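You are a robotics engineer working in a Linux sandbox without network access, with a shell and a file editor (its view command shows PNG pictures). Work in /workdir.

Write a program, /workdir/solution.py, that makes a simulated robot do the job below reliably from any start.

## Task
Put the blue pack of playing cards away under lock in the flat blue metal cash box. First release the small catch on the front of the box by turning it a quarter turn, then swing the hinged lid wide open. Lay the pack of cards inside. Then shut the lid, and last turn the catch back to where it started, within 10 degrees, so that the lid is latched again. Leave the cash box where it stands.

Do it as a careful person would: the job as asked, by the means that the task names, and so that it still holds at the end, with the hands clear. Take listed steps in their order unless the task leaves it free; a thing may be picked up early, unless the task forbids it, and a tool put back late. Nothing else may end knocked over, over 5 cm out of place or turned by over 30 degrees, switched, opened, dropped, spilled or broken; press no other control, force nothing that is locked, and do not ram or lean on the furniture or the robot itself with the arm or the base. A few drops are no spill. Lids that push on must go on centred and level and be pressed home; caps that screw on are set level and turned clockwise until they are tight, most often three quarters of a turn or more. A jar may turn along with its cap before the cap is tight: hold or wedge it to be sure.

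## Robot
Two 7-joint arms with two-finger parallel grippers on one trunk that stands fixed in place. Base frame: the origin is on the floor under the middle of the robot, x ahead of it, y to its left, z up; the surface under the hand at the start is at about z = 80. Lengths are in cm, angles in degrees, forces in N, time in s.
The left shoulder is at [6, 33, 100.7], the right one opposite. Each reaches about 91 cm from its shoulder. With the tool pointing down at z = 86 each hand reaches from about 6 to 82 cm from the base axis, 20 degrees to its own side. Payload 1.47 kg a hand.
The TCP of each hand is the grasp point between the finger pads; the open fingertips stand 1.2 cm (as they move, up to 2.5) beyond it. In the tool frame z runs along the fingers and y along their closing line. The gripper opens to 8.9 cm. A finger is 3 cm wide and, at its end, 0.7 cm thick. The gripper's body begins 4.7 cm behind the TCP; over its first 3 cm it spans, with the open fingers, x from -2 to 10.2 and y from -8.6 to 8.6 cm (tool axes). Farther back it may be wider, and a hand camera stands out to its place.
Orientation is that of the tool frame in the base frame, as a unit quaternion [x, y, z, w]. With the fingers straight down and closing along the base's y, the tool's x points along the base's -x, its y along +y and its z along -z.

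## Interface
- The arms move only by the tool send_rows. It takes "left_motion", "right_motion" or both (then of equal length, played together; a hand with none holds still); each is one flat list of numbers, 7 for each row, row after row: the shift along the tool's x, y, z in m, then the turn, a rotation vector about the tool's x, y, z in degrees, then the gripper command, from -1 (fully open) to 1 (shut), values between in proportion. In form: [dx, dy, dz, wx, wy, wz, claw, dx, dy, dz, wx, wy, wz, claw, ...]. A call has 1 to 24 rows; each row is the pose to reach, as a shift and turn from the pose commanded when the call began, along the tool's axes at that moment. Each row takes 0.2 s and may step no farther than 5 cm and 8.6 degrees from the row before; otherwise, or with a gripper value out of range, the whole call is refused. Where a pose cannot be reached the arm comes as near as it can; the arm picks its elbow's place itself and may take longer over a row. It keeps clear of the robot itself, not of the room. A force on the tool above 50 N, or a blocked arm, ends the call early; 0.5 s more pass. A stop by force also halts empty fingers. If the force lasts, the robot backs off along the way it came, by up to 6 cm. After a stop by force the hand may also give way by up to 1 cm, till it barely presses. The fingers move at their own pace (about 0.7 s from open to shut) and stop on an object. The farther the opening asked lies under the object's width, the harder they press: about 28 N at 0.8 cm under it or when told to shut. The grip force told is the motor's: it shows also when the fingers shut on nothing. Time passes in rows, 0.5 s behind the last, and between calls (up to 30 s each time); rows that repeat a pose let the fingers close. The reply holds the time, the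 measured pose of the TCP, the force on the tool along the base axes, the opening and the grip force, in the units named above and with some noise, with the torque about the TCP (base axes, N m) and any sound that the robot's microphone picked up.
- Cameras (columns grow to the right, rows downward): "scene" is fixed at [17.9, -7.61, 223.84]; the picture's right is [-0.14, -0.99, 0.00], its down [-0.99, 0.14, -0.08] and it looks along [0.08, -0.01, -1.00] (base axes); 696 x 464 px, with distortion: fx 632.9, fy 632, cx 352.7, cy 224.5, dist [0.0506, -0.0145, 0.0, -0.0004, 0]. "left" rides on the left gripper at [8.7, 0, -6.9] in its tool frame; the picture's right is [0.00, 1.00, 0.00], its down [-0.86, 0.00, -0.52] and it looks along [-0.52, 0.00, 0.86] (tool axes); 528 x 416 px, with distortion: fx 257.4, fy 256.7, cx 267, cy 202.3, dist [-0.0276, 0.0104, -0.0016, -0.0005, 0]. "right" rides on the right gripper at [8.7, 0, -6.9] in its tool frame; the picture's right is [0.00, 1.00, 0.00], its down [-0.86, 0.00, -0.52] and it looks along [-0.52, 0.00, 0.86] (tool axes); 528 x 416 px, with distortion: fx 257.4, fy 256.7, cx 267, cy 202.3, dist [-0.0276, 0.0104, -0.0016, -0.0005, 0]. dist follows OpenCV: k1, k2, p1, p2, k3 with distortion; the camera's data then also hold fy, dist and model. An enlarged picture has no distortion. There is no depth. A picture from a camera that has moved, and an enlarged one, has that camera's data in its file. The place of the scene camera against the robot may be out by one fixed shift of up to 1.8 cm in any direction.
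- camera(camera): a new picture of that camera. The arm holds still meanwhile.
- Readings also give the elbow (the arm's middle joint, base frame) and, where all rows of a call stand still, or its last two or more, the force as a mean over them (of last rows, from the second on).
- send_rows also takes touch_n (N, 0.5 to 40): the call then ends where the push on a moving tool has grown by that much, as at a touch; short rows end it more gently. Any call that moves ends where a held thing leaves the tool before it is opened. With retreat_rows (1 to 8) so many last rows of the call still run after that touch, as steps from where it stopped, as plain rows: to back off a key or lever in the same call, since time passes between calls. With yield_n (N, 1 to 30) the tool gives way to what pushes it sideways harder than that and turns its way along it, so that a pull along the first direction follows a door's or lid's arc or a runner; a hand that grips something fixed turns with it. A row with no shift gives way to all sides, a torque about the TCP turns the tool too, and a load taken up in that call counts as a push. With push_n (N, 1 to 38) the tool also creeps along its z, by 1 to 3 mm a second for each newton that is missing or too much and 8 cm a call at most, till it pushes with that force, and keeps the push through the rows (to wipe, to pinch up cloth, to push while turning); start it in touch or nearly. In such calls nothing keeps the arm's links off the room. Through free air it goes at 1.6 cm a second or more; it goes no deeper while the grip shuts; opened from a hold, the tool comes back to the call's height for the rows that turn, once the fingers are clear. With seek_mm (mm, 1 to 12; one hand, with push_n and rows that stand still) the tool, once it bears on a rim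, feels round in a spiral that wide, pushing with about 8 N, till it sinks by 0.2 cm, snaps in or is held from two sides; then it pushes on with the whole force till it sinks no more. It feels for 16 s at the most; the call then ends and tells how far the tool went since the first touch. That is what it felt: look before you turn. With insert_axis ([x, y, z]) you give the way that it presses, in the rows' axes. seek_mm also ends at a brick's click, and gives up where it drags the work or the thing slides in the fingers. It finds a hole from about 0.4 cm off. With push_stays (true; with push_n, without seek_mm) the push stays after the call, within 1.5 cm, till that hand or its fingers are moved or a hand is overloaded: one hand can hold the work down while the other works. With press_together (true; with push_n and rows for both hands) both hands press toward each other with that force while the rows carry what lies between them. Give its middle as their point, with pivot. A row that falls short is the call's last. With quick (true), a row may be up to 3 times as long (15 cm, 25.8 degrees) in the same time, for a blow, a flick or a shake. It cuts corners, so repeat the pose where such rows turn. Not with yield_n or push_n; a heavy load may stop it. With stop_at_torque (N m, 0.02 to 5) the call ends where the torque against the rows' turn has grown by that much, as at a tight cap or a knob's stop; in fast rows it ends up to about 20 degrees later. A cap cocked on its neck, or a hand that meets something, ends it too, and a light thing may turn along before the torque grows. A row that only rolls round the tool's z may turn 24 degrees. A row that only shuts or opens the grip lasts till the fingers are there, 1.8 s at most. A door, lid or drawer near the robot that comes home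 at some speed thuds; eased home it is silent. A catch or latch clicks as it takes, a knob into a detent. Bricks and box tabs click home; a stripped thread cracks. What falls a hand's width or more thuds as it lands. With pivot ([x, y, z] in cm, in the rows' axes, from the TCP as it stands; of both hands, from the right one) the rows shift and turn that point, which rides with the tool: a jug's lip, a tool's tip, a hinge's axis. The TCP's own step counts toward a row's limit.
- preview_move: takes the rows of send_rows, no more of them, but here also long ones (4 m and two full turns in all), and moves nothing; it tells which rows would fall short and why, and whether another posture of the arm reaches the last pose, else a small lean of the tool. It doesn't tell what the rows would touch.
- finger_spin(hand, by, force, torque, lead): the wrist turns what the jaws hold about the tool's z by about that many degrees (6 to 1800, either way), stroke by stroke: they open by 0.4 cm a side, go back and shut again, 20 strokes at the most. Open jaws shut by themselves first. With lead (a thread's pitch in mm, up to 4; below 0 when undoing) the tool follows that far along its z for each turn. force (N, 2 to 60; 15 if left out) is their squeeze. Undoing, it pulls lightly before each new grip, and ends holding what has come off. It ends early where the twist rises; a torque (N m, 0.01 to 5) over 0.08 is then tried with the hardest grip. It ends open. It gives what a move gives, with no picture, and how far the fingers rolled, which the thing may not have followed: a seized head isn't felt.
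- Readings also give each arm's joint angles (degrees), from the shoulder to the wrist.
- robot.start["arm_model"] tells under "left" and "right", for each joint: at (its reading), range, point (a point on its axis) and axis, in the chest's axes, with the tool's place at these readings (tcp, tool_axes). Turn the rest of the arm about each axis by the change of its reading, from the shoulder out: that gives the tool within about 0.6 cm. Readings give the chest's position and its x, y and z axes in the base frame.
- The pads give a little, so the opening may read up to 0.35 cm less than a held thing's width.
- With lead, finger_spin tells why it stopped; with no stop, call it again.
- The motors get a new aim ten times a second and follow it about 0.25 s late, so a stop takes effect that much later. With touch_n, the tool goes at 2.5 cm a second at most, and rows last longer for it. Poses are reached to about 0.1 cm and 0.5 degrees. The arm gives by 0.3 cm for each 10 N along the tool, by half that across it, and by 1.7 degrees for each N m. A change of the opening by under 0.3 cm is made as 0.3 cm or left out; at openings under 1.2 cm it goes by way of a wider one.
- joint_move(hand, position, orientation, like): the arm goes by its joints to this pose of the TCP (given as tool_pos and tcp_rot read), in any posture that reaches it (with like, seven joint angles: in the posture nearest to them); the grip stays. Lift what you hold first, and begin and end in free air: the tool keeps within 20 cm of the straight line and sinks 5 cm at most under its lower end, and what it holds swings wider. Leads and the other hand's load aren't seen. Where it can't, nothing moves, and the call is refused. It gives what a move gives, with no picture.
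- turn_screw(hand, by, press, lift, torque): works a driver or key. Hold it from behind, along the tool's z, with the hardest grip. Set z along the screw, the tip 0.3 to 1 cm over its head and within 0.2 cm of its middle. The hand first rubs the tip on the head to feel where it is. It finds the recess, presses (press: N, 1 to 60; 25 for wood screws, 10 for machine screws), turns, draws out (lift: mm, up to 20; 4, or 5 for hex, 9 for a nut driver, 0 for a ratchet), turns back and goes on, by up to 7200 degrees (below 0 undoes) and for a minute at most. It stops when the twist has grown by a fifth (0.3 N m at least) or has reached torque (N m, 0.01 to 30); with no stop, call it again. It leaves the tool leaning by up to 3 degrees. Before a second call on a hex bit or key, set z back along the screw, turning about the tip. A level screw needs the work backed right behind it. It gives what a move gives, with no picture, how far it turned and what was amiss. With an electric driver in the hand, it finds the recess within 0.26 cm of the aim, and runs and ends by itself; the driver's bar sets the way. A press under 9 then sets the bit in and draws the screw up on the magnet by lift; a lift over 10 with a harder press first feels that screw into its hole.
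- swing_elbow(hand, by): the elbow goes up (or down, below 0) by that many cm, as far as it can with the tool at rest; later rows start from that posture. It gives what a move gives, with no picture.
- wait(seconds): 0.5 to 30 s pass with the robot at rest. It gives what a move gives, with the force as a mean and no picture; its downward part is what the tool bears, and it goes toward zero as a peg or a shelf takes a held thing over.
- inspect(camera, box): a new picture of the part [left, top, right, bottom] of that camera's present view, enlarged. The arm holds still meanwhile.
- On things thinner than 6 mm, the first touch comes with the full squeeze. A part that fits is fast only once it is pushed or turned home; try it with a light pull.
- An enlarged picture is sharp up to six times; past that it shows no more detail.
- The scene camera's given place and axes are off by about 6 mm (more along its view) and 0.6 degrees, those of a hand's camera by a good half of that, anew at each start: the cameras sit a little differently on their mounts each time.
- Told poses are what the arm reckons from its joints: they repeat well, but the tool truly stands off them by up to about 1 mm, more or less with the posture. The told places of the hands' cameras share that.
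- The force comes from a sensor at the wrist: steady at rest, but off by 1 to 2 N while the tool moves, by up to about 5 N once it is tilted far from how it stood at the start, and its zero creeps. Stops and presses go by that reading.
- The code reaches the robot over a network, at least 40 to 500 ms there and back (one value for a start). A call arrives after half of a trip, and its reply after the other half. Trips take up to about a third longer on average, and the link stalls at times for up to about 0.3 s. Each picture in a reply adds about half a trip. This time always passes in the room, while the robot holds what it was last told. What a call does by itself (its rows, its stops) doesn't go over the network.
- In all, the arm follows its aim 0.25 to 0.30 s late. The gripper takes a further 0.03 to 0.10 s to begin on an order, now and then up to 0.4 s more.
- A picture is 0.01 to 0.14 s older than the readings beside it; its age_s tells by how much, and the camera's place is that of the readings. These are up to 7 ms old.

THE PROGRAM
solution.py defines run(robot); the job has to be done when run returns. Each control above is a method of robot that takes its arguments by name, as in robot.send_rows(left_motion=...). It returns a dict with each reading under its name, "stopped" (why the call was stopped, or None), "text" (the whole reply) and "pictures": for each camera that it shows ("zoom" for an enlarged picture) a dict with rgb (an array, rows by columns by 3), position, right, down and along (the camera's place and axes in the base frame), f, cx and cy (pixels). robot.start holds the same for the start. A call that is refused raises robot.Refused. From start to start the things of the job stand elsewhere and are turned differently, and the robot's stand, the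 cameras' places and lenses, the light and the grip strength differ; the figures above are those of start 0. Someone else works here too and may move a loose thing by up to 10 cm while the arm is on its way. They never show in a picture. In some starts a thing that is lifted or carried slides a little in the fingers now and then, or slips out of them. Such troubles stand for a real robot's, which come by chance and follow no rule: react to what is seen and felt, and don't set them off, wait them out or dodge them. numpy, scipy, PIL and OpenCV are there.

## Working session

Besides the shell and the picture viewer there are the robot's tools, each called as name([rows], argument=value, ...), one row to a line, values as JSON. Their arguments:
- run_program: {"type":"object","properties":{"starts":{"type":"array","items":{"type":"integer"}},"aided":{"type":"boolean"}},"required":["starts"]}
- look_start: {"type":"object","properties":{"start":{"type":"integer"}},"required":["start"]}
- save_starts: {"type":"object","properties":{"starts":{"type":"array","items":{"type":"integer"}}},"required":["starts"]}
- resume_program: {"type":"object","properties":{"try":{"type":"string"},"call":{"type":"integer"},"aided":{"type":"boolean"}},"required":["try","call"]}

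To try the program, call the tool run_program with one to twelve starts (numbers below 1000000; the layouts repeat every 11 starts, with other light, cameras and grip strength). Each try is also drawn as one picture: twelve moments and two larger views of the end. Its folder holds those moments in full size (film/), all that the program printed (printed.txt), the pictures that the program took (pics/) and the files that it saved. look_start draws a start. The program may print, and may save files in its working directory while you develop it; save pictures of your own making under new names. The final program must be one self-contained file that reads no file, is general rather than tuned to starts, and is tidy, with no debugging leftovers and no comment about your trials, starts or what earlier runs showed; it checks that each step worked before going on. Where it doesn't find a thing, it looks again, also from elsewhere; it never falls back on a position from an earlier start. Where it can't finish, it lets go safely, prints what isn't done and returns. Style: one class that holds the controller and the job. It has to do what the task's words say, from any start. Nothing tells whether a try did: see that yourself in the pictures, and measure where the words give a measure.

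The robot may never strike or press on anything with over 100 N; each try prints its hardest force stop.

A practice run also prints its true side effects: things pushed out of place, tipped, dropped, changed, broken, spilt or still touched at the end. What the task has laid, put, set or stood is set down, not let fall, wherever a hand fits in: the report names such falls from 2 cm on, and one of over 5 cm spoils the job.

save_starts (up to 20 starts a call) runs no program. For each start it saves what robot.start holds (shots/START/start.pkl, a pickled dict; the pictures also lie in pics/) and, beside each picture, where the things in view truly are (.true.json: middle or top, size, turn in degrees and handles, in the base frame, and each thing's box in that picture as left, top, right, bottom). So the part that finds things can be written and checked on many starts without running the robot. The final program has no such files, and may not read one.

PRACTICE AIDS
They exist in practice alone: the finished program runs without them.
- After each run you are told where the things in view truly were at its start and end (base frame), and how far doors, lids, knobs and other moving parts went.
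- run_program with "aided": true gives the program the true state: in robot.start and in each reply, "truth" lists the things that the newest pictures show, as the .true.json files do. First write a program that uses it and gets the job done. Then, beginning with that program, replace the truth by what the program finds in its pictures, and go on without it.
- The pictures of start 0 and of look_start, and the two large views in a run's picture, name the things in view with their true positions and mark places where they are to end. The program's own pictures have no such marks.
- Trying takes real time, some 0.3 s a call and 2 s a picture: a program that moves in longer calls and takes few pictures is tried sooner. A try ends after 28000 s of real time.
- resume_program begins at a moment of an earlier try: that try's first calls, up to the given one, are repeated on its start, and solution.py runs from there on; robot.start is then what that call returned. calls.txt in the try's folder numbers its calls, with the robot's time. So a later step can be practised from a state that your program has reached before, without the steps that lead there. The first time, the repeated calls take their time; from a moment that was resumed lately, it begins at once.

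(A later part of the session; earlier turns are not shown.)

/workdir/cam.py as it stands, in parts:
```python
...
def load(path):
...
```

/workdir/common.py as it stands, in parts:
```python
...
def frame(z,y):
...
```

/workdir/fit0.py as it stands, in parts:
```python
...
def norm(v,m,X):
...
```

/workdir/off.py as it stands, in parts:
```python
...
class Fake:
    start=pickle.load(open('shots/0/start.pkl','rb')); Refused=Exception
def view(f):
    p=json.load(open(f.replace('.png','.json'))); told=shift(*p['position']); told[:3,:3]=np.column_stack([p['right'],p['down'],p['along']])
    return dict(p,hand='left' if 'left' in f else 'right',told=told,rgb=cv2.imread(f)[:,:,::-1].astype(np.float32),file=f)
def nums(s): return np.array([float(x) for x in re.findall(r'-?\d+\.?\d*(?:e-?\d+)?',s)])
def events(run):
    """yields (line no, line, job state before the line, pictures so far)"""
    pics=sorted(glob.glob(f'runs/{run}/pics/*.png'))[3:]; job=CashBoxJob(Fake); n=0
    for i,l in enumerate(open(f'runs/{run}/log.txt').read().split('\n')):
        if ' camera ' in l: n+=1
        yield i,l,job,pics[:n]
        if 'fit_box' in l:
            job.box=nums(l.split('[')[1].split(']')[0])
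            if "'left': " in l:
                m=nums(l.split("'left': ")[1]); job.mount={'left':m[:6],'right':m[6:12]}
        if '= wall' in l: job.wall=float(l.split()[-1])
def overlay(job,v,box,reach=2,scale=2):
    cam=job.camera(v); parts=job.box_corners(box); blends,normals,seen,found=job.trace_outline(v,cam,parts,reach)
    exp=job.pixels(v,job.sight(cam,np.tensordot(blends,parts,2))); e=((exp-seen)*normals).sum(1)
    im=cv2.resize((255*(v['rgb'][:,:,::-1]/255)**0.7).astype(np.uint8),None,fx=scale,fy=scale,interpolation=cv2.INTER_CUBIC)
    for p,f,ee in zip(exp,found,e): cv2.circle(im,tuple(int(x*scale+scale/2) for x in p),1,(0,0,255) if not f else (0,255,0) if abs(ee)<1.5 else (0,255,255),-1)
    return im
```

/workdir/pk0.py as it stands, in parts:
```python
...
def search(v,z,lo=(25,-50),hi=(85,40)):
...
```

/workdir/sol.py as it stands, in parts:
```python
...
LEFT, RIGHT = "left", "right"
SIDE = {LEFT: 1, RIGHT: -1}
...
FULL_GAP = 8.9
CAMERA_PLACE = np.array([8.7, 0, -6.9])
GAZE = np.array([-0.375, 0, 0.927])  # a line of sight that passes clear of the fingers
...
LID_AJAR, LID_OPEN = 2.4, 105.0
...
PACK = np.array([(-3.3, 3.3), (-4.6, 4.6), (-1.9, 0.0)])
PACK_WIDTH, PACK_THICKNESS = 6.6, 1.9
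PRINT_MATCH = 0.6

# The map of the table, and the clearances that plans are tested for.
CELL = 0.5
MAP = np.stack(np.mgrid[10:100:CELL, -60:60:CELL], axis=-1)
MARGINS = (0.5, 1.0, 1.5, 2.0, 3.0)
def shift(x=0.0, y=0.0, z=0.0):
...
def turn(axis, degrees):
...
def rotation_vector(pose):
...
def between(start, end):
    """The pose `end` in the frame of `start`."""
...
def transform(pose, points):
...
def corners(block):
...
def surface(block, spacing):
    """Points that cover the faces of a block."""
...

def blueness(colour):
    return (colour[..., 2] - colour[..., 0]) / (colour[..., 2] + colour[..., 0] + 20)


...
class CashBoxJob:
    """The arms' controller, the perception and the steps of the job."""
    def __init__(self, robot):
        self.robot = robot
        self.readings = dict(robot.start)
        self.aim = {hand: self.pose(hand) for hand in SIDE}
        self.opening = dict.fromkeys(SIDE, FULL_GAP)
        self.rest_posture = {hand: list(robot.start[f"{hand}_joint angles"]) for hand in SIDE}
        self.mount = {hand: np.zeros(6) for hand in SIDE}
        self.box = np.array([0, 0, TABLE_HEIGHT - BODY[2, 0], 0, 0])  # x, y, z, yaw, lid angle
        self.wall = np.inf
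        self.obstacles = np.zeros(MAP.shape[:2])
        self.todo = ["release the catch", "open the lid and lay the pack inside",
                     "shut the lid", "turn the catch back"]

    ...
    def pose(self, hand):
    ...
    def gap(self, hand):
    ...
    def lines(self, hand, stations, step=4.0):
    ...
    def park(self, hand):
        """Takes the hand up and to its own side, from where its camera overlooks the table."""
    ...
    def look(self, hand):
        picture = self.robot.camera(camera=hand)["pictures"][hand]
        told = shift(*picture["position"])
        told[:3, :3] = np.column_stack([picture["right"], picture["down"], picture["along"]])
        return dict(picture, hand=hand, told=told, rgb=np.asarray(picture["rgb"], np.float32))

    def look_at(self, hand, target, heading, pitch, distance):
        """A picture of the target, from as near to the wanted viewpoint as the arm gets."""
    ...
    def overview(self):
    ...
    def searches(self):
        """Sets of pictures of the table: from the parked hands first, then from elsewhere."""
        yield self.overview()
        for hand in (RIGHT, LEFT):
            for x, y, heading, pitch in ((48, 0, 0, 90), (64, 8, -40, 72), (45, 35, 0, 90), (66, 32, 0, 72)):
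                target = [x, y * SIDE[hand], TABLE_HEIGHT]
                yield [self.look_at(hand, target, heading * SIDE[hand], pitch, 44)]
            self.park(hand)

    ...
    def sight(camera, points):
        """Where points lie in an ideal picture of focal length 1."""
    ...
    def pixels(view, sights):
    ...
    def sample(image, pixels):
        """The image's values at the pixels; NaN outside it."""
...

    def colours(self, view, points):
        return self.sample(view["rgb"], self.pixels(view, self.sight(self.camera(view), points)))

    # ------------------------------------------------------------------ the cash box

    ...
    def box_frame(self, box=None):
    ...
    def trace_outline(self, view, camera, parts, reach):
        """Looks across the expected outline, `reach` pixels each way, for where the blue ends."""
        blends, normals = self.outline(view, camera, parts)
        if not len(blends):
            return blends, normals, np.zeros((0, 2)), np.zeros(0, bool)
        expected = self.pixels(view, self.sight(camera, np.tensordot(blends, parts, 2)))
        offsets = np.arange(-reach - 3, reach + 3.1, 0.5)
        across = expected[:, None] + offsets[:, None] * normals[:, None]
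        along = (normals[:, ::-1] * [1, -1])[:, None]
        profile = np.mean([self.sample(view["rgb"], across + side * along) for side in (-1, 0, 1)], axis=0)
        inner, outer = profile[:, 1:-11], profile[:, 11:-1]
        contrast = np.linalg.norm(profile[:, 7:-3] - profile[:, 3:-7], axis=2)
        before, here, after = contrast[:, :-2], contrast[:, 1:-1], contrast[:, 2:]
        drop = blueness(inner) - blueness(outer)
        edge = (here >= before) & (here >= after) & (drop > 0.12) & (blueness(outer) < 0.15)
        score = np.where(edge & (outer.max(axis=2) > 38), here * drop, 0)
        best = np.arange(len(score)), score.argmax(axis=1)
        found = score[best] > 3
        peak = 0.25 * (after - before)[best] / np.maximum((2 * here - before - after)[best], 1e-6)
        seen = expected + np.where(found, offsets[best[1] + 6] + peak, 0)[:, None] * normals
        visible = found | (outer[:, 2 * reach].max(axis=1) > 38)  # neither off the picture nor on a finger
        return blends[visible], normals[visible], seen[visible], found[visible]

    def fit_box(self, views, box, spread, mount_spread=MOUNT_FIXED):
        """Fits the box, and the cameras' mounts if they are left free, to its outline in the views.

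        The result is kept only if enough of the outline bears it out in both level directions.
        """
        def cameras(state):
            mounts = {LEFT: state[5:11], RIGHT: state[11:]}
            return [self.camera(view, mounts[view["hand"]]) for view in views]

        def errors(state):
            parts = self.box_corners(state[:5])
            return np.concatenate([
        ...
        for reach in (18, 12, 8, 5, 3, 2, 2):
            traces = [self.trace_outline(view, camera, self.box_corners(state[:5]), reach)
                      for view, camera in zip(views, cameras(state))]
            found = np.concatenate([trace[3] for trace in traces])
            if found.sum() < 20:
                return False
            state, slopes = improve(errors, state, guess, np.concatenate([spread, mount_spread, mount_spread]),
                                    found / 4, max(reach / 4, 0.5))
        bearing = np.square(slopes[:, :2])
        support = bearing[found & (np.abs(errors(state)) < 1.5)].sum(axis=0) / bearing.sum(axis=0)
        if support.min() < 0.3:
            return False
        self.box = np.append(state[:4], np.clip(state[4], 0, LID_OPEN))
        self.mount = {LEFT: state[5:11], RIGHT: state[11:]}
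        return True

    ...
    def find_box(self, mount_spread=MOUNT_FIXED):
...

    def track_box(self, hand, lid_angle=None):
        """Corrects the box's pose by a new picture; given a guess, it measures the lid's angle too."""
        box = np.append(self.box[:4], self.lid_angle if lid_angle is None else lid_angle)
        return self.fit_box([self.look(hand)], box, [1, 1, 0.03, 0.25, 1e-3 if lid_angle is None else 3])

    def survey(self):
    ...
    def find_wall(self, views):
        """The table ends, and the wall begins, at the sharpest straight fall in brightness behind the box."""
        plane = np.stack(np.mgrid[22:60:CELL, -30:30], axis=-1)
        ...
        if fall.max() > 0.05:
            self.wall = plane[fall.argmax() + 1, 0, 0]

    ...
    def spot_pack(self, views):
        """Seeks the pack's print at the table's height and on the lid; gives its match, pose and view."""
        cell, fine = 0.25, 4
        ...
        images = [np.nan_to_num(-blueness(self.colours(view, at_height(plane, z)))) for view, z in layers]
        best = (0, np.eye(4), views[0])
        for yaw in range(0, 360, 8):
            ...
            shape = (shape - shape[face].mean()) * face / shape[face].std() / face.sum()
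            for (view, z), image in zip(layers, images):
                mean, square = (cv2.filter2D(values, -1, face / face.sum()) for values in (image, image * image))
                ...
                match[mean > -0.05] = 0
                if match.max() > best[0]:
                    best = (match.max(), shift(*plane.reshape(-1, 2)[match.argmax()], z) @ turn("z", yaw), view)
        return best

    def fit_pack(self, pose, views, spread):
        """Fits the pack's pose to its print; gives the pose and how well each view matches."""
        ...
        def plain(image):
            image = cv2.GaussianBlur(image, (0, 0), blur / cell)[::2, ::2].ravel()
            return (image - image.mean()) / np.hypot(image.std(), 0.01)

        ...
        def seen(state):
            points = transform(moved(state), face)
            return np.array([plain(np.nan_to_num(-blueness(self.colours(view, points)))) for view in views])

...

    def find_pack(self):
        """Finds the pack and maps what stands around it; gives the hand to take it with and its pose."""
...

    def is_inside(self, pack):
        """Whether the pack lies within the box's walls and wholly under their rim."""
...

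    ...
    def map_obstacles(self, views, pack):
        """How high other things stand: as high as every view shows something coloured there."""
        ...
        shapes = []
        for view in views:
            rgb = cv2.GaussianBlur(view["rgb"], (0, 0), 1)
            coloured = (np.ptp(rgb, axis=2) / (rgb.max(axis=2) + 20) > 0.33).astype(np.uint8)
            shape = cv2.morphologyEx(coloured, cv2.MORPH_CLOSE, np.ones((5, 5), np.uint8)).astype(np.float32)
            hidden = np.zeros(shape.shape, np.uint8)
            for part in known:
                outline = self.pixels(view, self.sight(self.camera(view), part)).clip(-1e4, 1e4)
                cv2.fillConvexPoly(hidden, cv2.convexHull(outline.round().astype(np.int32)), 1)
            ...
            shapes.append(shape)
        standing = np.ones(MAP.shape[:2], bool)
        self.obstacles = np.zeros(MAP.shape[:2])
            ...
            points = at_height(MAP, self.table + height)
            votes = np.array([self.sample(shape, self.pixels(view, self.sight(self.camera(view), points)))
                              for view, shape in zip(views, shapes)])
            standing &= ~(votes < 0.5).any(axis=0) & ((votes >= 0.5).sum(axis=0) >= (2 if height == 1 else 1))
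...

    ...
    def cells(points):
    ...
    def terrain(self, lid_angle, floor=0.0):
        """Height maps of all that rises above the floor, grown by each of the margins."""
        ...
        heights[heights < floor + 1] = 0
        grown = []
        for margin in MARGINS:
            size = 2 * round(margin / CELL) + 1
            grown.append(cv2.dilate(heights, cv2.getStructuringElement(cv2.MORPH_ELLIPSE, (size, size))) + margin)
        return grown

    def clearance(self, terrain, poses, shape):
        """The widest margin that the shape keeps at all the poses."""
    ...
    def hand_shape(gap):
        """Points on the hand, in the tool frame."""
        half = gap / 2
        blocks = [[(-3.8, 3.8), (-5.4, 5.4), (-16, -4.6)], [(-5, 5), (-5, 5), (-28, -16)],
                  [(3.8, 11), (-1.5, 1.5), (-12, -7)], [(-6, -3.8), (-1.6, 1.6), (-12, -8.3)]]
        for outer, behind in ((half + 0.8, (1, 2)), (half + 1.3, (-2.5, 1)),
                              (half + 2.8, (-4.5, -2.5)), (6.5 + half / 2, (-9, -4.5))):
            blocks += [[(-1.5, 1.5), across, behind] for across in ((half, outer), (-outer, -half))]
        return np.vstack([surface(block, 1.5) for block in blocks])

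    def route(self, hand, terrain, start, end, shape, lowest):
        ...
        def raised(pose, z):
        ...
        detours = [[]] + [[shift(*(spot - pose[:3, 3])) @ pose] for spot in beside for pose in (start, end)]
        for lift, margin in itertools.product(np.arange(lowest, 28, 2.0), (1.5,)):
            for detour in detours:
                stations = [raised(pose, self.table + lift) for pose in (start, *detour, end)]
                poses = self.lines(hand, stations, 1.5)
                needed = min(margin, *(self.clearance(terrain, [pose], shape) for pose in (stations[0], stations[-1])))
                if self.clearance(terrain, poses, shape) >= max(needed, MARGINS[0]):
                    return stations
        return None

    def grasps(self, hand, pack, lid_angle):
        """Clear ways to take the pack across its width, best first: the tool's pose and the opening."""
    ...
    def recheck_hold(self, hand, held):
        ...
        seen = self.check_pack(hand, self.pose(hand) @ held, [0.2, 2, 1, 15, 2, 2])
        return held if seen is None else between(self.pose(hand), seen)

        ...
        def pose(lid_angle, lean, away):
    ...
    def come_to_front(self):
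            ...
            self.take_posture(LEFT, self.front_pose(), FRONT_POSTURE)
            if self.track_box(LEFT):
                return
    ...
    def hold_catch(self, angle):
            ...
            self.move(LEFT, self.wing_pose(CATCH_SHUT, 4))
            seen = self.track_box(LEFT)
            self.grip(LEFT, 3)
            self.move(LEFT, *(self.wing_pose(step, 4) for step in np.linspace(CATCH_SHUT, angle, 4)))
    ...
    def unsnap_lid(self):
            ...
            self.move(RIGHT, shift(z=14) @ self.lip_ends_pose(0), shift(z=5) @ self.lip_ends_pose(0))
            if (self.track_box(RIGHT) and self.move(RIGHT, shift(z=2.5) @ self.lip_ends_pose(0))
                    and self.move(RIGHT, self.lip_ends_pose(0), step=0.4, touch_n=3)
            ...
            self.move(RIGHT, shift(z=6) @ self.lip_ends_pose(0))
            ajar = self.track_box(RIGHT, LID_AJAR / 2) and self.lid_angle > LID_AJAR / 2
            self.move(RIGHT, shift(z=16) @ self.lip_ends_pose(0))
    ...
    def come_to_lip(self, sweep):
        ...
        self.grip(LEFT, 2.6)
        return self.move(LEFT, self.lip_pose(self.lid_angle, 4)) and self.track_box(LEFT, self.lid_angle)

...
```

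View /workdir/tabs.png

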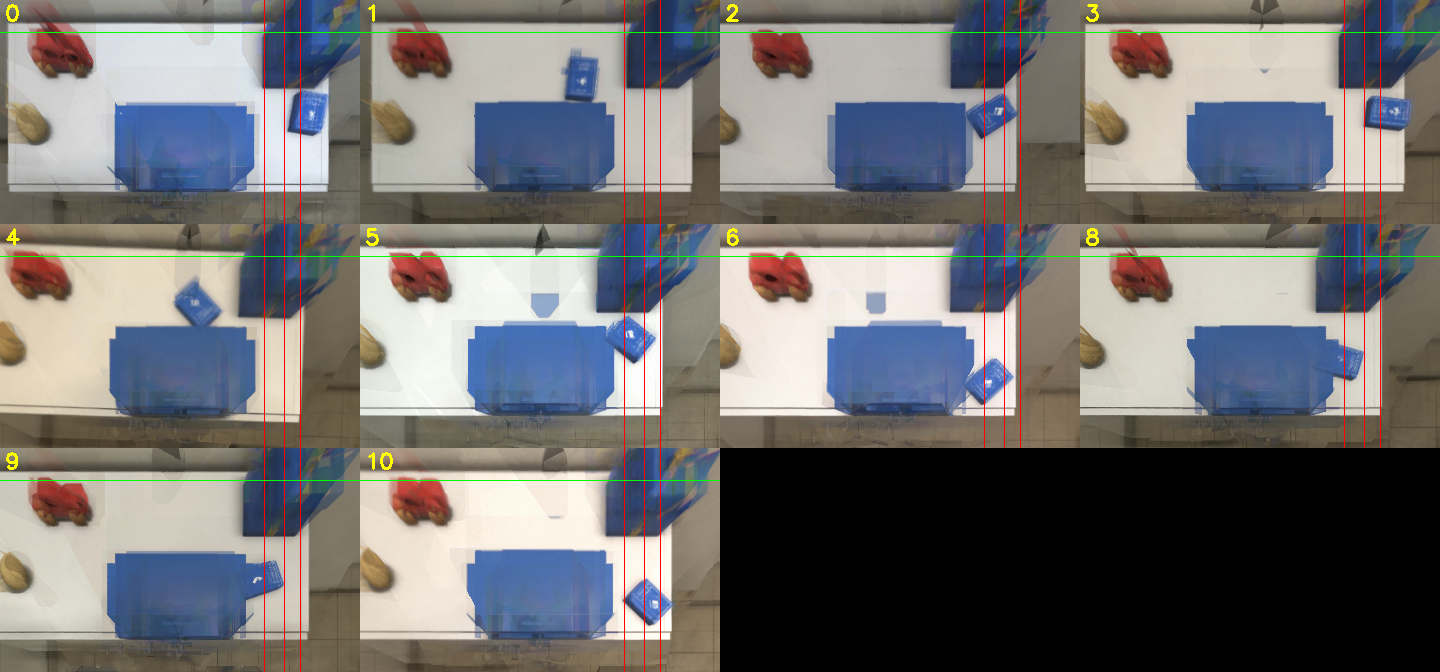

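```bash
cd /workdir && cat > ed1.py <<'EOF'
s=open('sol.py').read()
def rep(a,b,n=1):
    global s
    assert s.count(a)==n,(s.count(a),a)
    s=s.replace(a,b)
rep('PRINT_MATCH = 0.6\n','ROUGH_MATCH, PRINT_MATCH = 0.4, 0.7\n')
rep('''def blueness(colour):''','''def finger_blocks(gap):
    """Blocks round the fingers and their links, in the tool frame."""
    half, tip = gap / 2, np.interp(gap, [3, 5, 6.6, FULL_GAP], [2.5, 2.3, 2.0, 1.3])
    links = ((half + 0.8, (tip - 1, tip)), (half + 1.3, (-2.5, tip - 1)),
             (half + 2.8, (-4.5, -2.5)), (6.5 + half / 2, (-9, -4.5)))
    return [[(-1.5, 1.5), across, behind] for outer, behind in links for across in ((half, outer), (-outer, -half))]


def blueness(colour):''')
rep('''        self.mount = {hand: np.zeros(6) for hand in SIDE}
        self.box = np.array([0''','''        self.mount = {hand: np.zeros(6) for hand in SIDE}
        self.white = {}
        self.box = np.array([0''')
rep('''        picture = self.robot.camera(camera=hand)["pictures"][hand]
        told = shift(*picture["position"])
        told[:3, :3] = np.column_stack([picture["right"], picture["down"], picture["along"]])
        return dict(picture, hand=hand, told=told, rgb=np.asarray(picture["rgb"], np.float32))
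''','''        """A picture with the white of the table evened out, and NaN where the hand hides the view."""
        picture = self.robot.camera(camera=hand)["pictures"][hand]
        rgb = np.asarray(picture["rgb"], np.float32)
        light = rgb.sum(axis=2)
        white = self.white.setdefault(hand, np.median(rgb[light >= np.percentile(light, 80)], axis=0))
        told = shift(*picture["position"])
        told[:3, :3] = np.column_stack([picture["right"], picture["down"], picture["along"]])
        view = dict(picture, hand=hand, told=told, rgb=rgb * 200 / white)
        own = [transform(self.pose(hand), corners(block)) for block in [PALM, *finger_blocks(self.gap(hand))]]
        view["rgb"][self.covered(view, own, 5)] = np.nan
        return view
''')
rep('''CAMERA_PLACE = np.array''','''PALM = [(-2.8, 2.8), (-5.4, 5.4), (-6, -4.6)]
CAMERA_PLACE = np.array''')
rep('''        return self.sample(view["rgb"], self.pixels(view, self.sight(self.camera(view), points)))

''','''        return self.sample(view["rgb"], self.project(view, points))

    def covered(self, view, parts, margin):
        """The pixels that convex parts cover, with so many more all round."""
        mask = np.zeros(view["rgb"].shape[:2], np.uint8)
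        for part in parts:
            hull = cv2.convexHull(self.project(view, part).clip(-1e4, 1e4).round().astype(np.int32))
            cv2.fillConvexPoly(mask, hull, 1)
        return cv2.dilate(mask, disc(margin)) > 0

''')
rep('''    def colours(self, view, points):
''','''    def project(self, view, points):
        return self.pixels(view, self.sight(self.camera(view), points))

    def colours(self, view, points):
''')
rep('''def finger_blocks(gap):''','''def disc(radius):
    return cv2.getStructuringElement(cv2.MORPH_ELLIPSE, (2 * radius + 1, 2 * radius + 1))


def finger_blocks(gap):''')
rep('''        grown = []
        for margin in MARGINS:
            size = 2 * round(margin / CELL) + 1
            grown.append(cv2.dilate(heights, cv2.getStructuringElement(cv2.MORPH_ELLIPSE, (size, size))) + margin)
        return grown
''','''        return [cv2.dilate(heights, disc(round(margin / CELL))) + margin for margin in MARGINS]
''')
rep('''        half = gap / 2
        blocks = [[(-3.8''','''        blocks = [[(-3.8''')
rep('''        for outer, behind in ((half + 0.8, (1, 2)), (half + 1.3, (-2.5, 1)),
                              (half + 2.8, (-4.5, -2.5)), (6.5 + half / 2, (-9, -4.5))):
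            blocks += [[(-1.5, 1.5), across, behind] for across in ((half, outer), (-outer, -half))]
        return np.vstack([surface(block, 1.5) for block in blocks])''','''        return np.vstack([surface(block, 1.5) for block in blocks + finger_blocks(gap)])''')
# obstacle map
a=s.index('            rgb = cv2.GaussianBlur(view["rgb"], (0, 0), 1)'); b=s.index('        standing = np.ones(MAP')
s=s[:a]+'''            rgb = cv2.GaussianBlur(view["rgb"], (0, 0), 1)
            coloured = (np.ptp(rgb, axis=2) / (rgb.max(axis=2) + 20) > 0.33) | (blueness(rgb) > 0.12)
            shape = cv2.morphologyEx(coloured.astype(np.float32), cv2.MORPH_CLOSE, disc(5))
            shape[np.isnan(rgb[..., 0]) | self.covered(view, known, 3)] = np.nan
            shapes.append(shape)
'''+s[b:]
rep('''            votes = np.array([self.sample(shape, self.pixels(view, self.sight(self.camera(view), points)))
                              for view, shape in zip(views, shapes)])''','''            votes = np.array([self.sample(shape, self.project(view, points)) for view, shape in zip(views, shapes)])''')
open('sol.py','w').write(s)

s=open('off.py').read()
rep('''def view(f):
    p=json.load(open(f.replace('.png','.json'))); told=shift(*p['position']); told[:3,:3]=np.column_stack([p['right'],p['down'],p['along']])
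    return dict(p,hand='left' if 'left' in f else 'right',told=told,rgb=cv2.imread(f)[:,:,::-1].astype(np.float32),file=f)
''','''import warnings; warnings.filterwarnings('ignore')
_st=Fake.start; _p=_st['pictures']['left']; _t=shift(*_p['position']); _t[:3,:3]=np.column_stack([_p['right'],_p['down'],_p['along']])
CAM=between(CashBoxJob(Fake).pose('left'),_t); GAPS={}
def view(f,job,gap=None):
    p=json.load(open(f.replace('.png','.json'))); told=shift(*p['position']); told[:3,:3]=np.column_stack([p['right'],p['down'],p['along']])
    hand='left' if 'left' in f else 'right'; tool=told@np.linalg.inv(CAM)
    if hand not in job.white:
        first=sorted(glob.glob(f.rsplit('/',1)[0]+f'/*_{hand}.png'))[1]
        if first!=f: view(first,job)
    job.readings.update({hand+'_tool_pos':tool[:3,3],hand+'_tcp_rot':Rotation.from_matrix(tool[:3,:3]).as_quat(),hand+'_finger_gap':GAPS.get(f,8.9) if gap is None else gap})
    class R:
        def camera(s,camera): return {'pictures':{hand:dict(p,rgb=cv2.imread(f)[:,:,::-1],file=f)}}
    job.robot=R(); return job.look(hand)
''')
rep('''        if ' camera ' in l: n+=1
''','''        m=re.search(r' ([lr]) \\d+ \\[.* gap (\\S+)',l)
        if m: gaps[m[1]]=float(m[2])
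        if ' camera ' in l: GAPS[pics[n]]=gaps['l' if 'left' in l else 'r']; n+=1
''')
rep("job=CashBoxJob(Fake); n=0","job=CashBoxJob(Fake); n=0; gaps=dict(l=8.9,r=8.9)")
rep("(255*(v['rgb'][:,:,::-1]/255)**0.7)","(255*(np.nan_to_num(v['rgb'][:,:,::-1]).clip(0,255)/255)**0.7)")
open('off.py','w').write(s)
EOF
python ed1.py && cat > t1.py <<'EOF'
from off import *
ims=[]
for run,idx in (('014_start0',[1,12,13,14,15,21,22,28]),('014_start5',[1,12,13,14,15,21,22,28])):
  for i,l,job,pics in events(run): pass
  for k in idx[:6]:
    v=view(pics[k],job); im=cv2.imread(pics[k]); m=np.isnan(v['rgb'][...,0]).astype(np.uint8)
    cv2.drawContours(im,cv2.findContours(m,cv2.RETR_LIST,cv2.CHAIN_APPROX_NONE)[0],-1,(0,0,255),1); ims.append(cv2.resize(im,None,fx=.75,fy=.75,interpolation=cv2.INTER_AREA))
cv2.imwrite('m.png',np.vstack([np.hstack(ims[i:i+4]) for i in (0,4,8)]))
EOF
python t1.py
```

```text
(no output)
```

View /workdir/m.png

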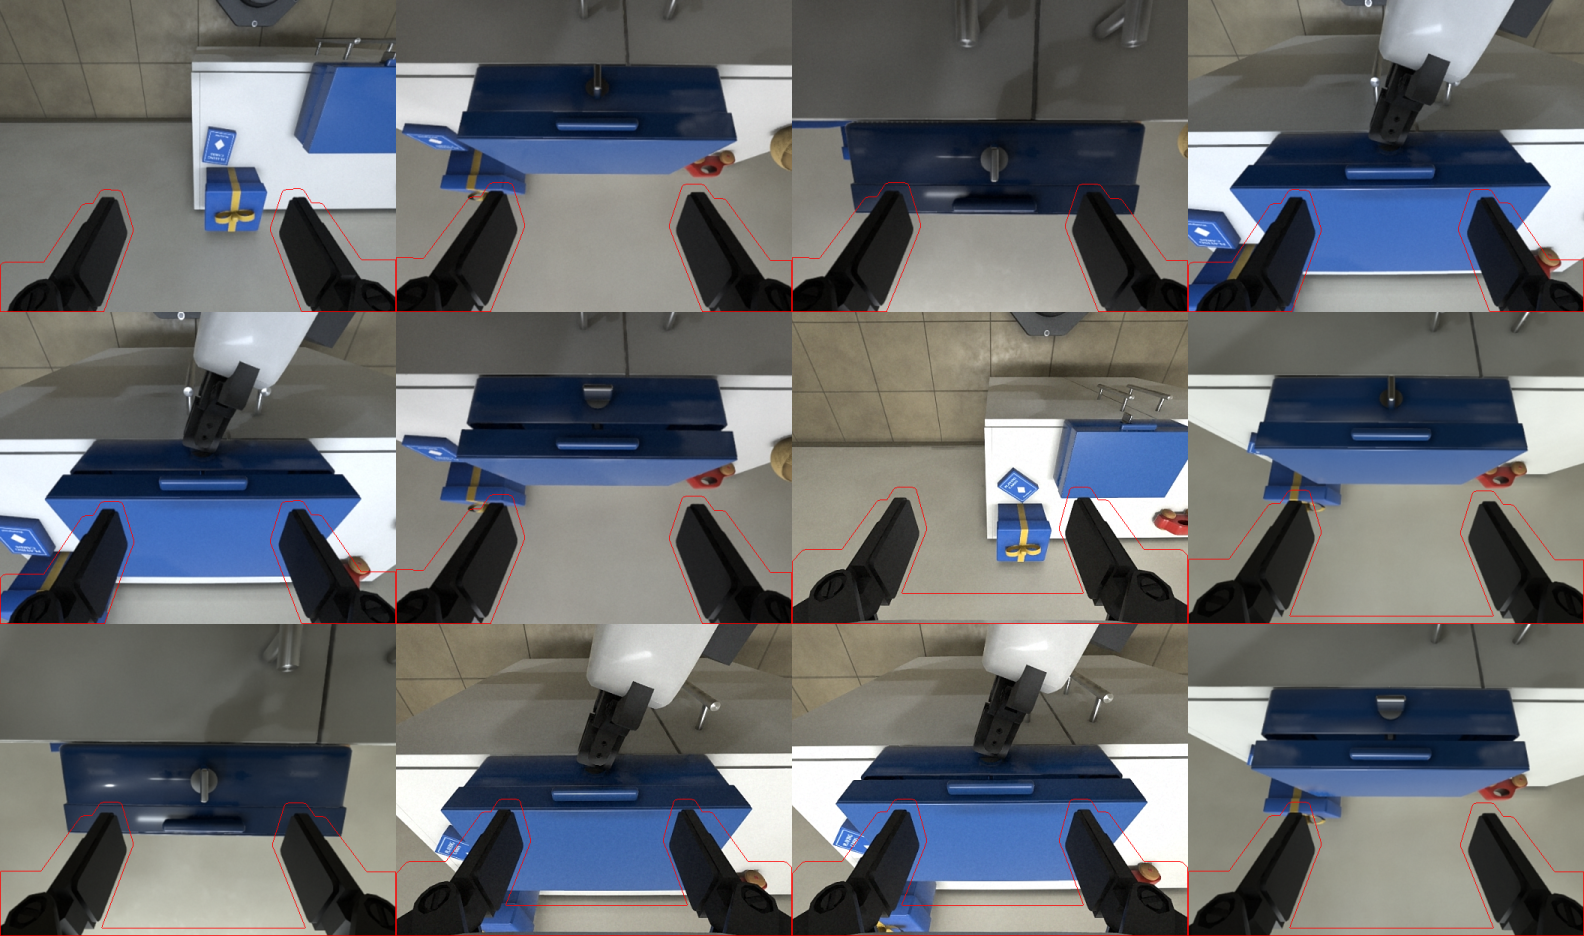

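```bash
cd /workdir && cat > ed2.py <<'EOF'
s=open('sol.py').read()
def rep(a,b,n=1):
    global s
    assert s.count(a)==n,(s.count(a),a)
    s=s.replace(a,b)
rep('''        score = np.where(edge & (outer.max(axis=2) > 38), here * drop, 0)
''','''        score = np.where(edge & (outer.max(axis=2) > 38), here * drop, 0)
''')
rep('''  # neither off the picture nor on a finger''','''  # neither hidden nor against the dark''')
rep('''        The result is kept only if enough of the outline bears it out in both level directions.''',
'''        The result is kept only if enough of the outline bears out each number with a wide spread.''')
rep('''        bearing = np.square(slopes[:, :2])
''','''        bearing = np.square(slopes[:, np.flatnonzero(np.greater_equal(spread, 1))])
''')
rep('''    def track_box(self, hand, lid_angle=None):
        """Corrects the box's pose by a new picture; given a guess, it measures the lid's angle too."""
        box = np.append(self.box[:4], self.lid_angle if lid_angle is None else lid_angle)
        return self.fit_box([self.look(hand)], box, [1, 1, 0.03, 0.25, 1e-3 if lid_angle is None else 3])
''','''    def track_box(self, *views):
        """Corrects where the box stands; tells whether it is still about where it was."""
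        return self.fit_box(views, self.box, [1, 1, 0.03, 0.25, 1e-3])

    def track_lid(self, hand, guess):
        """Measures the lid's angle in a new picture; tells whether it is near the guess."""
        return self.fit_box([self.look(hand)], np.append(self.box[:4], guess), [0.1, 0.1, 0.02, 0.1, 3])
''')
rep('''            if self.track_box(LEFT):''','''            if self.track_box(self.look(LEFT)):''')
rep('''            seen = self.track_box(LEFT)
''','''            seen = self.track_box(self.look(LEFT))
''')
rep('''(self.track_box(RIGHT) and''','''(self.track_box(self.look(RIGHT)) and''')
rep('''self.track_box(RIGHT, LID_AJAR / 2)''','''self.track_lid(RIGHT, LID_AJAR / 2)''')
rep('''self.track_box(LEFT, self.lid_angle)''','''self.track_lid(LEFT, self.lid_angle)''',2)
rep('''            self.overview()
            for posture''','''            if not self.track_box(*self.overview()):
                self.find_box()
                self.overview()
            for posture''')
rep('''self.wall = plane[fall.argmax() + 1, 0, 0]''','''self.wall = plane[fall.argmax() + 1, 0, 0] - 1''')
# pack
rep('''gives its match, pose and view."""''','''gives its match and its pose."""''')
rep('''        best = (0, np.eye(4), views[0])''','''        best = (0, np.eye(4))''')
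rep('''            for (view, z), image in zip(layers, images):''','''            for (_, z), image in zip(layers, images):''')
rep(''' @ turn("z", yaw), view)
        return best''',''' @ turn("z", yaw))
        return best''')
rep('''            return np.array([plain(np.nan_to_num(-blueness(self.colours(view, points)))) for view in views])''',
'''            return np.array([plain(-blueness(self.colours(view, points))) for view in views])''')
rep('''            image = cv2.GaussianBlur(image, (0, 0), blur / cell)[::2, ::2].ravel()
''','''            ground = np.ma.median(np.ma.masked_invalid(image[::4, ::4]))
            image = cv2.GaussianBlur(np.nan_to_num(image - np.ma.filled(ground, 0)), (0, 0), blur / cell)[::2, ::2].ravel()
''')
a=s.index('    def find_pack(self):'); b=s.index('    def is_inside(self')
s=s[:a]+'''    def measure_pack(self, views):
        """The pack's pose, if its print shows well in the last view and in one more; else None."""
        loose = [1, 1, 1, 20, 20, 10]
        _, pose = self.spot_pack(views)
        fits = [self.fit_pack(pose, [view], loose) for view in views]
        clear = [view for view, (_, (match,)) in zip(views, fits) if match > PRINT_MATCH]
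        if len(clear) < 2 or clear[-1] is not views[-1]:
            return None
        pose, matches = self.fit_pack(max(fits, key=lambda fit: fit[1][0])[0], clear, loose)
        if pose[2, 2] > np.cos(np.radians(6)):  # it lies flat
            pose = shift(*pose[:3, 3]) @ turn("z", np.degrees(np.arctan2(pose[1, 0], pose[0, 0])))
        return pose if matches.min() > PRINT_MATCH else None

    def find_pack(self):
        """Finds the pack and maps what stands around it; gives the hand to take it with and its pose."""
        for views in self.searches():
            match, pose = self.spot_pack(views)
            if match < ROUGH_MATCH:
                continue
            x, y = pose[:2, 3]
            hand = LEFT if y > max(self.box[1], 0) + 6 else RIGHT
            self.park(LEFT if hand == RIGHT else RIGHT)
            close = [self.look_at(hand, [x, y + aside * SIDE[hand], self.table], 0, 70, 44) for aside in (12, -10)]
            close.append(self.look_at(hand, [min(x, 56), y, self.table], 0, 88, 38))
            pose = self.measure_pack(close)
            if pose is not None:
                self.map_obstacles(views + close, pose)
                return hand, pose
        raise RuntimeError("the pack of cards was not found")

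'''+s[b:]
rep('''        return held if seen is None else between(self.pose(hand), seen)''',
'''        if seen is None:
            return held
        slide = between(self.pose(hand) @ held, seen)
        has_slid = np.linalg.norm(slide[:3, 3]) > 0.7 or np.linalg.norm(rotation_vector(slide)) > 6
        return held @ slide if has_slid else held''')
rep('''        for lift, margin in itertools.product(np.arange(lowest, 28, 2.0), (1.5,)):
            for detour in detours:
                stations = [raised(pose, self.table + lift) for pose in (start, *detour, end)]
                poses = self.lines(hand, stations, 1.5)
                needed = min(margin, *(self.clearance(terrain, [pose], shape) for pose in (stations[0], stations[-1])))
                if self.clearance(terrain, poses, shape) >= max(needed, MARGINS[0]):
                    return stations
''','''        for lift, detour in itertools.product(np.arange(lowest, 28, 2.0), detours):
            stations = [raised(pose, self.table + lift) for pose in (start, *detour, end)]
            needed = np.clip(self.clearance(terrain, [stations[0], stations[-1]], shape), MARGINS[0], 1.5)
            if self.clearance(terrain, self.lines(hand, stations, 1.5), shape) >= needed:
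                return stations
''')
open('sol.py','w').write(s)
EOF
python ed2.py && cat > t2.py <<'EOF'
from off import *
import time
ims=[]
for s in [0,1,2,3,4,5,6,8,9,10]:
  run=f'014_start{s}'; n=0
  for i,l,job,pics in events(run):
    if '= find_pack' in l and n<(1 if s==1 else 3):
        n+=1; vs=[view(p,job) for p in pics[-5:]]; t=time.time()
        m,p0=job.spot_pack(vs[:2]); 
        fits=[]; f=job.fit_pack
        job.fit_pack=lambda *a:(fits.append(f(*a)),fits[-1])[1]
        p=job.measure_pack(vs[2:]); del job.fit_pack
        T=nums(l.split('truth')[1])
        print(s,'rough %.2f'%m,p0[:3,3],'|',np.concatenate([x[1] for x in fits]),None if p is None else (p[:3,3]-T[:3]-[0,0,0.95],round(np.degrees(np.arctan2(p[1,0],p[0,0])),1)),T[3:],'%.1f'%(time.time()-t))
        if n==1 and p is not None:
            job.map_obstacles(vs,p); im=np.clip((job.terrain(job.lid_angle)[0]-80)*12,0,255).astype(np.uint8); im=cv2.applyColorMap(im,cv2.COLORMAP_JET)
            im[job.cells(transform(p,surface(PACK,.3)))]=255
            ims.append(cv2.resize(im[::-1,::-1][20:160,20:220],None,fx=2,fy=2,interpolation=0))
            o=job.obstacles>85; o&=(MAP[...,1]<-5)&(MAP[...,0]>job.box[0]+20)
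            lab,k=ndimage.label(o); sz=ndimage.sum(o,lab,range(1,k+1)); P=MAP[lab==1+np.argmax(sz)]; print('    gift',P.min(0)-job.box[:2],P.max(0)-job.box[:2])
ims+=[ims[0]*0]*3
cv2.imwrite('m.png',np.vstack([np.hstack(ims[i:i+4]) for i in (0,4,8)]))
EOF
python t2.py
```

```text
0 rough 0.89 [ 50.75 -23.75  82.  ] | [0.94 0.94 0.96 0.94 0.93 0.96] (array([ 0.02, -0.08,  0.1 ]), np.float64(-99.6)) [-99.   0.] 8.3
    gift [ 25.31 -32.92] [ 45.81 -19.92]
0 rough 0.88 [ 50.75 -23.75  82.05] | [0.94 0.93 0.96 0.93 0.93 0.95] (array([-0.04, -0.08,  0.16]), np.float64(-99.5)) [-99.   0.] 4.6
0 rough 0.93 [40.5   7.   82.05] | [0.94 0.95 0.96 0.94 0.94 0.95] (array([ 0.08, -0.11,  0.18]), np.float64(-89.9)) [-90.   0.] 4.4
1 rough 0.47 [ 67.5  -27.75  81.94] | [0.9  0.9  0.92 0.88 0.89 0.91] (array([0.05, 0.08, 0.17]), np.float64(-95.5)) [-96.   0.] 8.1
    gift [ 25.9 -34.5] [ 46.9 -22. ]
2 rough 0.88 [ 55.   -23.25  82.12] | [0.93 0.93 0.96 0.93 0.92 0.95] (array([0.1 , 0.12, 0.21]), np.float64(32.6)) [33.  0.] 8.4
    gift [ 25.85 -25.08] [ 46.35 -12.08]
2 rough 0.87 [ 55.   -23.    82.11] | [0.93 0.93 0.96 0.93 0.92 0.96] (array([0.1 , 0.11, 0.21]), np.float64(32.6)) [33.  0.] 4.4
2 rough 0.89 [46.25 -1.   82.11] | [0.93 0.93 0.95 0.92 0.93 0.95] (array([0.08, 0.12, 0.2 ]), np.float64(90.0)) [90.  0.] 4.1
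3 rough 0.88 [ 55.75 -29.5   82.1 ] | [0.91 0.91 0.94 0.89 0.91 0.94] (array([0.06, 0.07, 0.16]), np.float64(-6.7)) [-7.  0.] 7.9
    gift [ 25.83 -31.96] [ 46.33 -18.96]
3 rough 0.88 [ 55.75 -29.5   82.1 ] | [0.91 0.9  0.95 0.9  0.9  0.94] (array([0.02, 0.08, 0.23]), np.float64(-6.6)) [-7.  0.] 4.2
3 rough 0.91 [45.75  1.25 82.1 ] | [0.94 0.93 0.95 0.92 0.92 0.95] (array([0.11, 0.08, 0.25]), np.float64(-89.9)) [-90.   0.] 4.3
4 rough 0.87 [63.5  -3.25 81.93] | [0.88 0.89 0.91 0.87 0.88 0.91] (array([ 0.  , -0.03,  0.02]), np.float64(133.7)) [134.   0.] 8.2
    gift [ 25.05 -26.97] [ 46.05 -13.97]
4 rough 0.89 [ 47.   -22.75  81.93] | [0.89 0.89 0.93 0.88 0.89 0.93] (array([-0.08, -0.02,  0.02]), np.float64(62.0)) [62.  0.] 8.4
4 rough 0.88 [ 47.   -22.75  81.94] | [0.89 0.89 0.93 0.87 0.89 0.93] (array([-0.05, -0.02, -0.01]), np.float64(62.1)) [62.  0.] 4.5
5 rough 0.89 [ 60.   -21.25  82.07] | [0.96 0.95 0.97 0.96 0.95 0.97] (array([ 0.07, -0.05,  0.09]), np.float64(141.6)) [141.   0.] 8.4
    gift [ 25.35 -26.39] [ 47.35 -13.89]
5 rough 0.89 [ 60.   -21.25  82.14] | [0.96 0.95 0.97 0.95 0.95 0.97] (array([ 0.07, -0.05,  0.12]), np.float64(141.6)) [141.   0.] 4.5
5 rough 0.90 [50.75  0.5  82.14] | [0.96 0.96 0.97 0.95 0.95 0.96] (array([ 0.08, -0.03,  0.11]), np.float64(119.6)) [119.   0.] 4.4
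6 rough 0.90 [ 50.   -27.5   81.93] | [0.92 0.92 0.95 0.92 0.91 0.95] (array([ 0.09, -0.02,  0.1 ]), np.float64(-137.1)) [-137.    0.] 8.8
    gift [ 25.37 -24.84] [ 47.87 -11.84]
6 rough 0.90 [ 50.   -27.5   81.94] | [0.91 0.92 0.95 0.92 0.92 0.95] (array([ 0.12, -0.  ,  0.05]), np.float64(-137.0)) [-137.    0.] 4.3
6 rough 0.89 [51.   -6.   81.94] | [0.94 0.93 0.95 0.93 0.93 0.95] (array([0.01, 0.01, 0.09]), np.float64(89.8)) [90.  0.] 4.4
8 rough 0.85 [ 49.75 -13.75  82.18] | [0.91 0.9  0.94 0.9  0.89 0.94] (array([0.08, 0.1 , 0.19]), np.float64(163.6)) [164.   0.] 9.1
    gift [ 25.75 -26.47] [ 47.25 -13.97]
8 rough 0.85 [ 49.75 -13.75  82.16] | [0.91 0.91 0.94 0.91 0.89 0.94] (array([0.1 , 0.09, 0.2 ]), np.float64(163.8)) [164.   0.] 5.0
8 rough 0.88 [45.5   3.   82.16] | [0.93 0.93 0.95 0.93 0.92 0.95] (array([0.05, 0.06, 0.27]), np.float64(165.5)) [165.   0.] 5.0
9 rough 0.90 [ 46.   -22.    82.03] | [0.92 0.92 0.95 0.92 0.92 0.95] (array([ 0.08, -0.03,  0.08]), np.float64(-161.5)) [-161.    0.] 10.2
    gift [ 25.87 -28.57] [ 45.87 -16.07]
9 rough 0.90 [ 46.   -22.    82.02] | [0.92 0.92 0.95 0.92 0.92 0.95] (array([ 0.11, -0.01,  0.05]), np.float64(-161.5)) [-161.    0.] 5.4
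9 rough 0.90 [40.25 -2.75 82.02] | [0.93 0.91 0.95 0.93 0.91 0.95] (array([ 0.03, -0.05,  0.13]), np.float64(-89.7)) [-90.   0.] 5.3
10 rough 0.85 [ 45.75 -23.25  82.08] | [0.91 0.91 0.95 0.91 0.91 0.94] (array([ 0.05, -0.03,  0.17]), np.float64(-43.8)) [-44.   0.] 9.5
    gift [ 25.78 -28.67] [ 46.78 -15.67]
10 rough 0.85 [ 45.75 -23.25  82.08] | [0.91 0.91 0.94 0.91 0.91 0.94] (array([ 0.04, -0.03,  0.19]), np.float64(-43.8)) [-44.   0.] 5.3
10 rough 0.84 [ 45.75 -23.25  82.08] | [0.91 0.91 0.94 0.9  0.91 0.94] (array([ 0.01, -0.08,  0.2 ]), np.float64(-43.5)) [-44.   0.] 5.4
```

View /workdir/m.png

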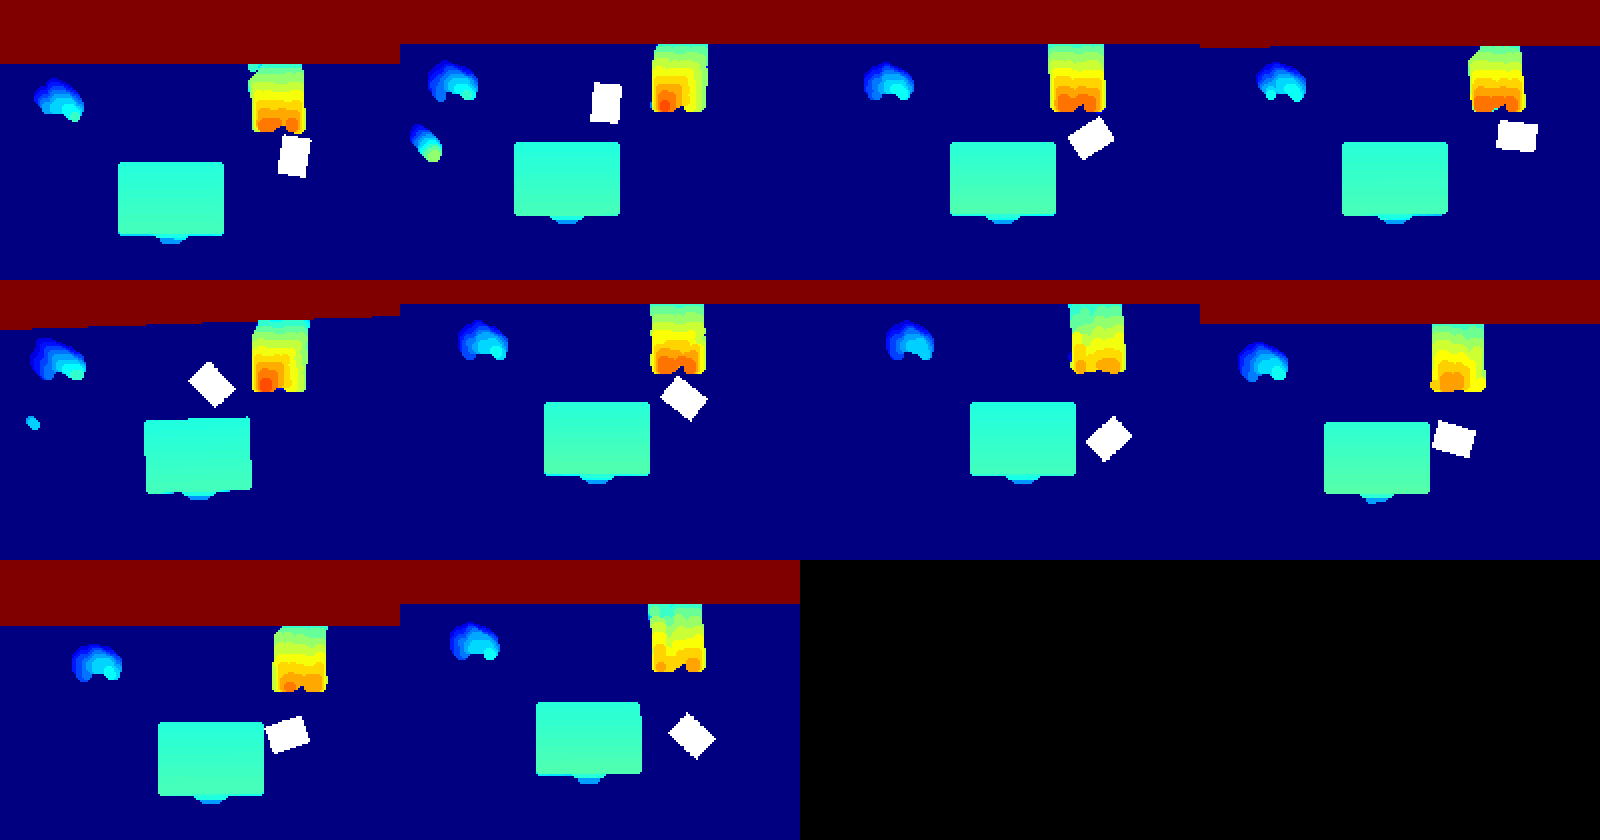

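```bash
cd /workdir && sed -i 's/ROUGH_MATCH, PRINT_MATCH = 0.4, 0.7/ROUGH_MATCH, PRINT_MATCH = 0.55, 0.7/' sol.py && cat > t3.py <<'EOF'
from off import *
from multiprocessing import Pool
def one(s):
  run=f'014_start{s}'
  for i,l,job,pics in events(run):
    if '= find_pack' in l: break
  vs=[view(p,job) for p in pics[-5:]]; p=job.measure_pack(vs[2:]); job.map_obstacles(vs,p)
  rng=np.random.default_rng(s); T=job.terrain(LID_AJAR); res=[]; bad=[]
  while len(res)<60:
    a=rng.uniform(0,7); q=shift(*(rng.uniform(3,10)*np.array([np.cos(a),np.sin(a)])))@p@turn('z',rng.uniform(-30,30))
    u=between(job.box_frame(),q)[:2,3]
    if not(2<u[0] and u[1]>-29) or job.clearance(T,[shift(z=2.5)@q],surface(PACK,.5))<1: continue
    res.append(0 if job.grasps(RIGHT,q,LID_OPEN) else 1 if job.grasps(RIGHT,q,LID_AJAR) else 2)
    if res[-1]==2: bad.append(np.round([*u,np.degrees(np.arctan2(q[1,0],q[0,0]))%180]).astype(int).tolist())
  return s,np.bincount(res,minlength=3),bad[:6]
cv2.setNumThreads(1)
for r in Pool(4).map(one,[0,1,2,3,4,5,6,8,9,10]): print(*r)
EOF
nproc; time OMP_NUM_THREADS=1 python t3.py
```

```text
2
0 [60  0  0] []
1 [12 42  6] [[32, -15, 110], [25, -14, 105], [35, -14, 94], [22, -17, 98], [31, -16, 110], [32, -15, 91]]
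2 [57  0  3] [[19, -19, 19], [20, -18, 39], [18, -19, 13]]
3 [50  2  8] [[20, -21, 171], [18, -23, 7], [20, -24, 18], [20, -27, 7], [19, -27, 12], [19, -26, 179]]
4 [ 7 48  5] [[23, -8, 160], [32, -8, 104], [24, 2, 158], [27, -7, 110], [36, -4, 148]]
5 [60  0  0] []
6 [55  4  1] [[11, -19, 64]]
8 [54  0  6] [[20, -19, 173], [19, -23, 10], [18, -19, 175], [20, -20, 7], [19, -21, 2], [18, -19, 172]]
9 [47  2 11] [[18, -22, 172], [17, -23, 180], [19, -24, 26], [20, -22, 176], [19, -19, 2], [20, -19, 19]]
10 [60  0  0] []
real	0m53.816s
user	1m44.532s
sys	0m0.419s
```

```bash
cd /workdir && cat sol.py dev.py > solution.py && python -c "import solution" && rm -f log.txt
```

```text
(no output)
```

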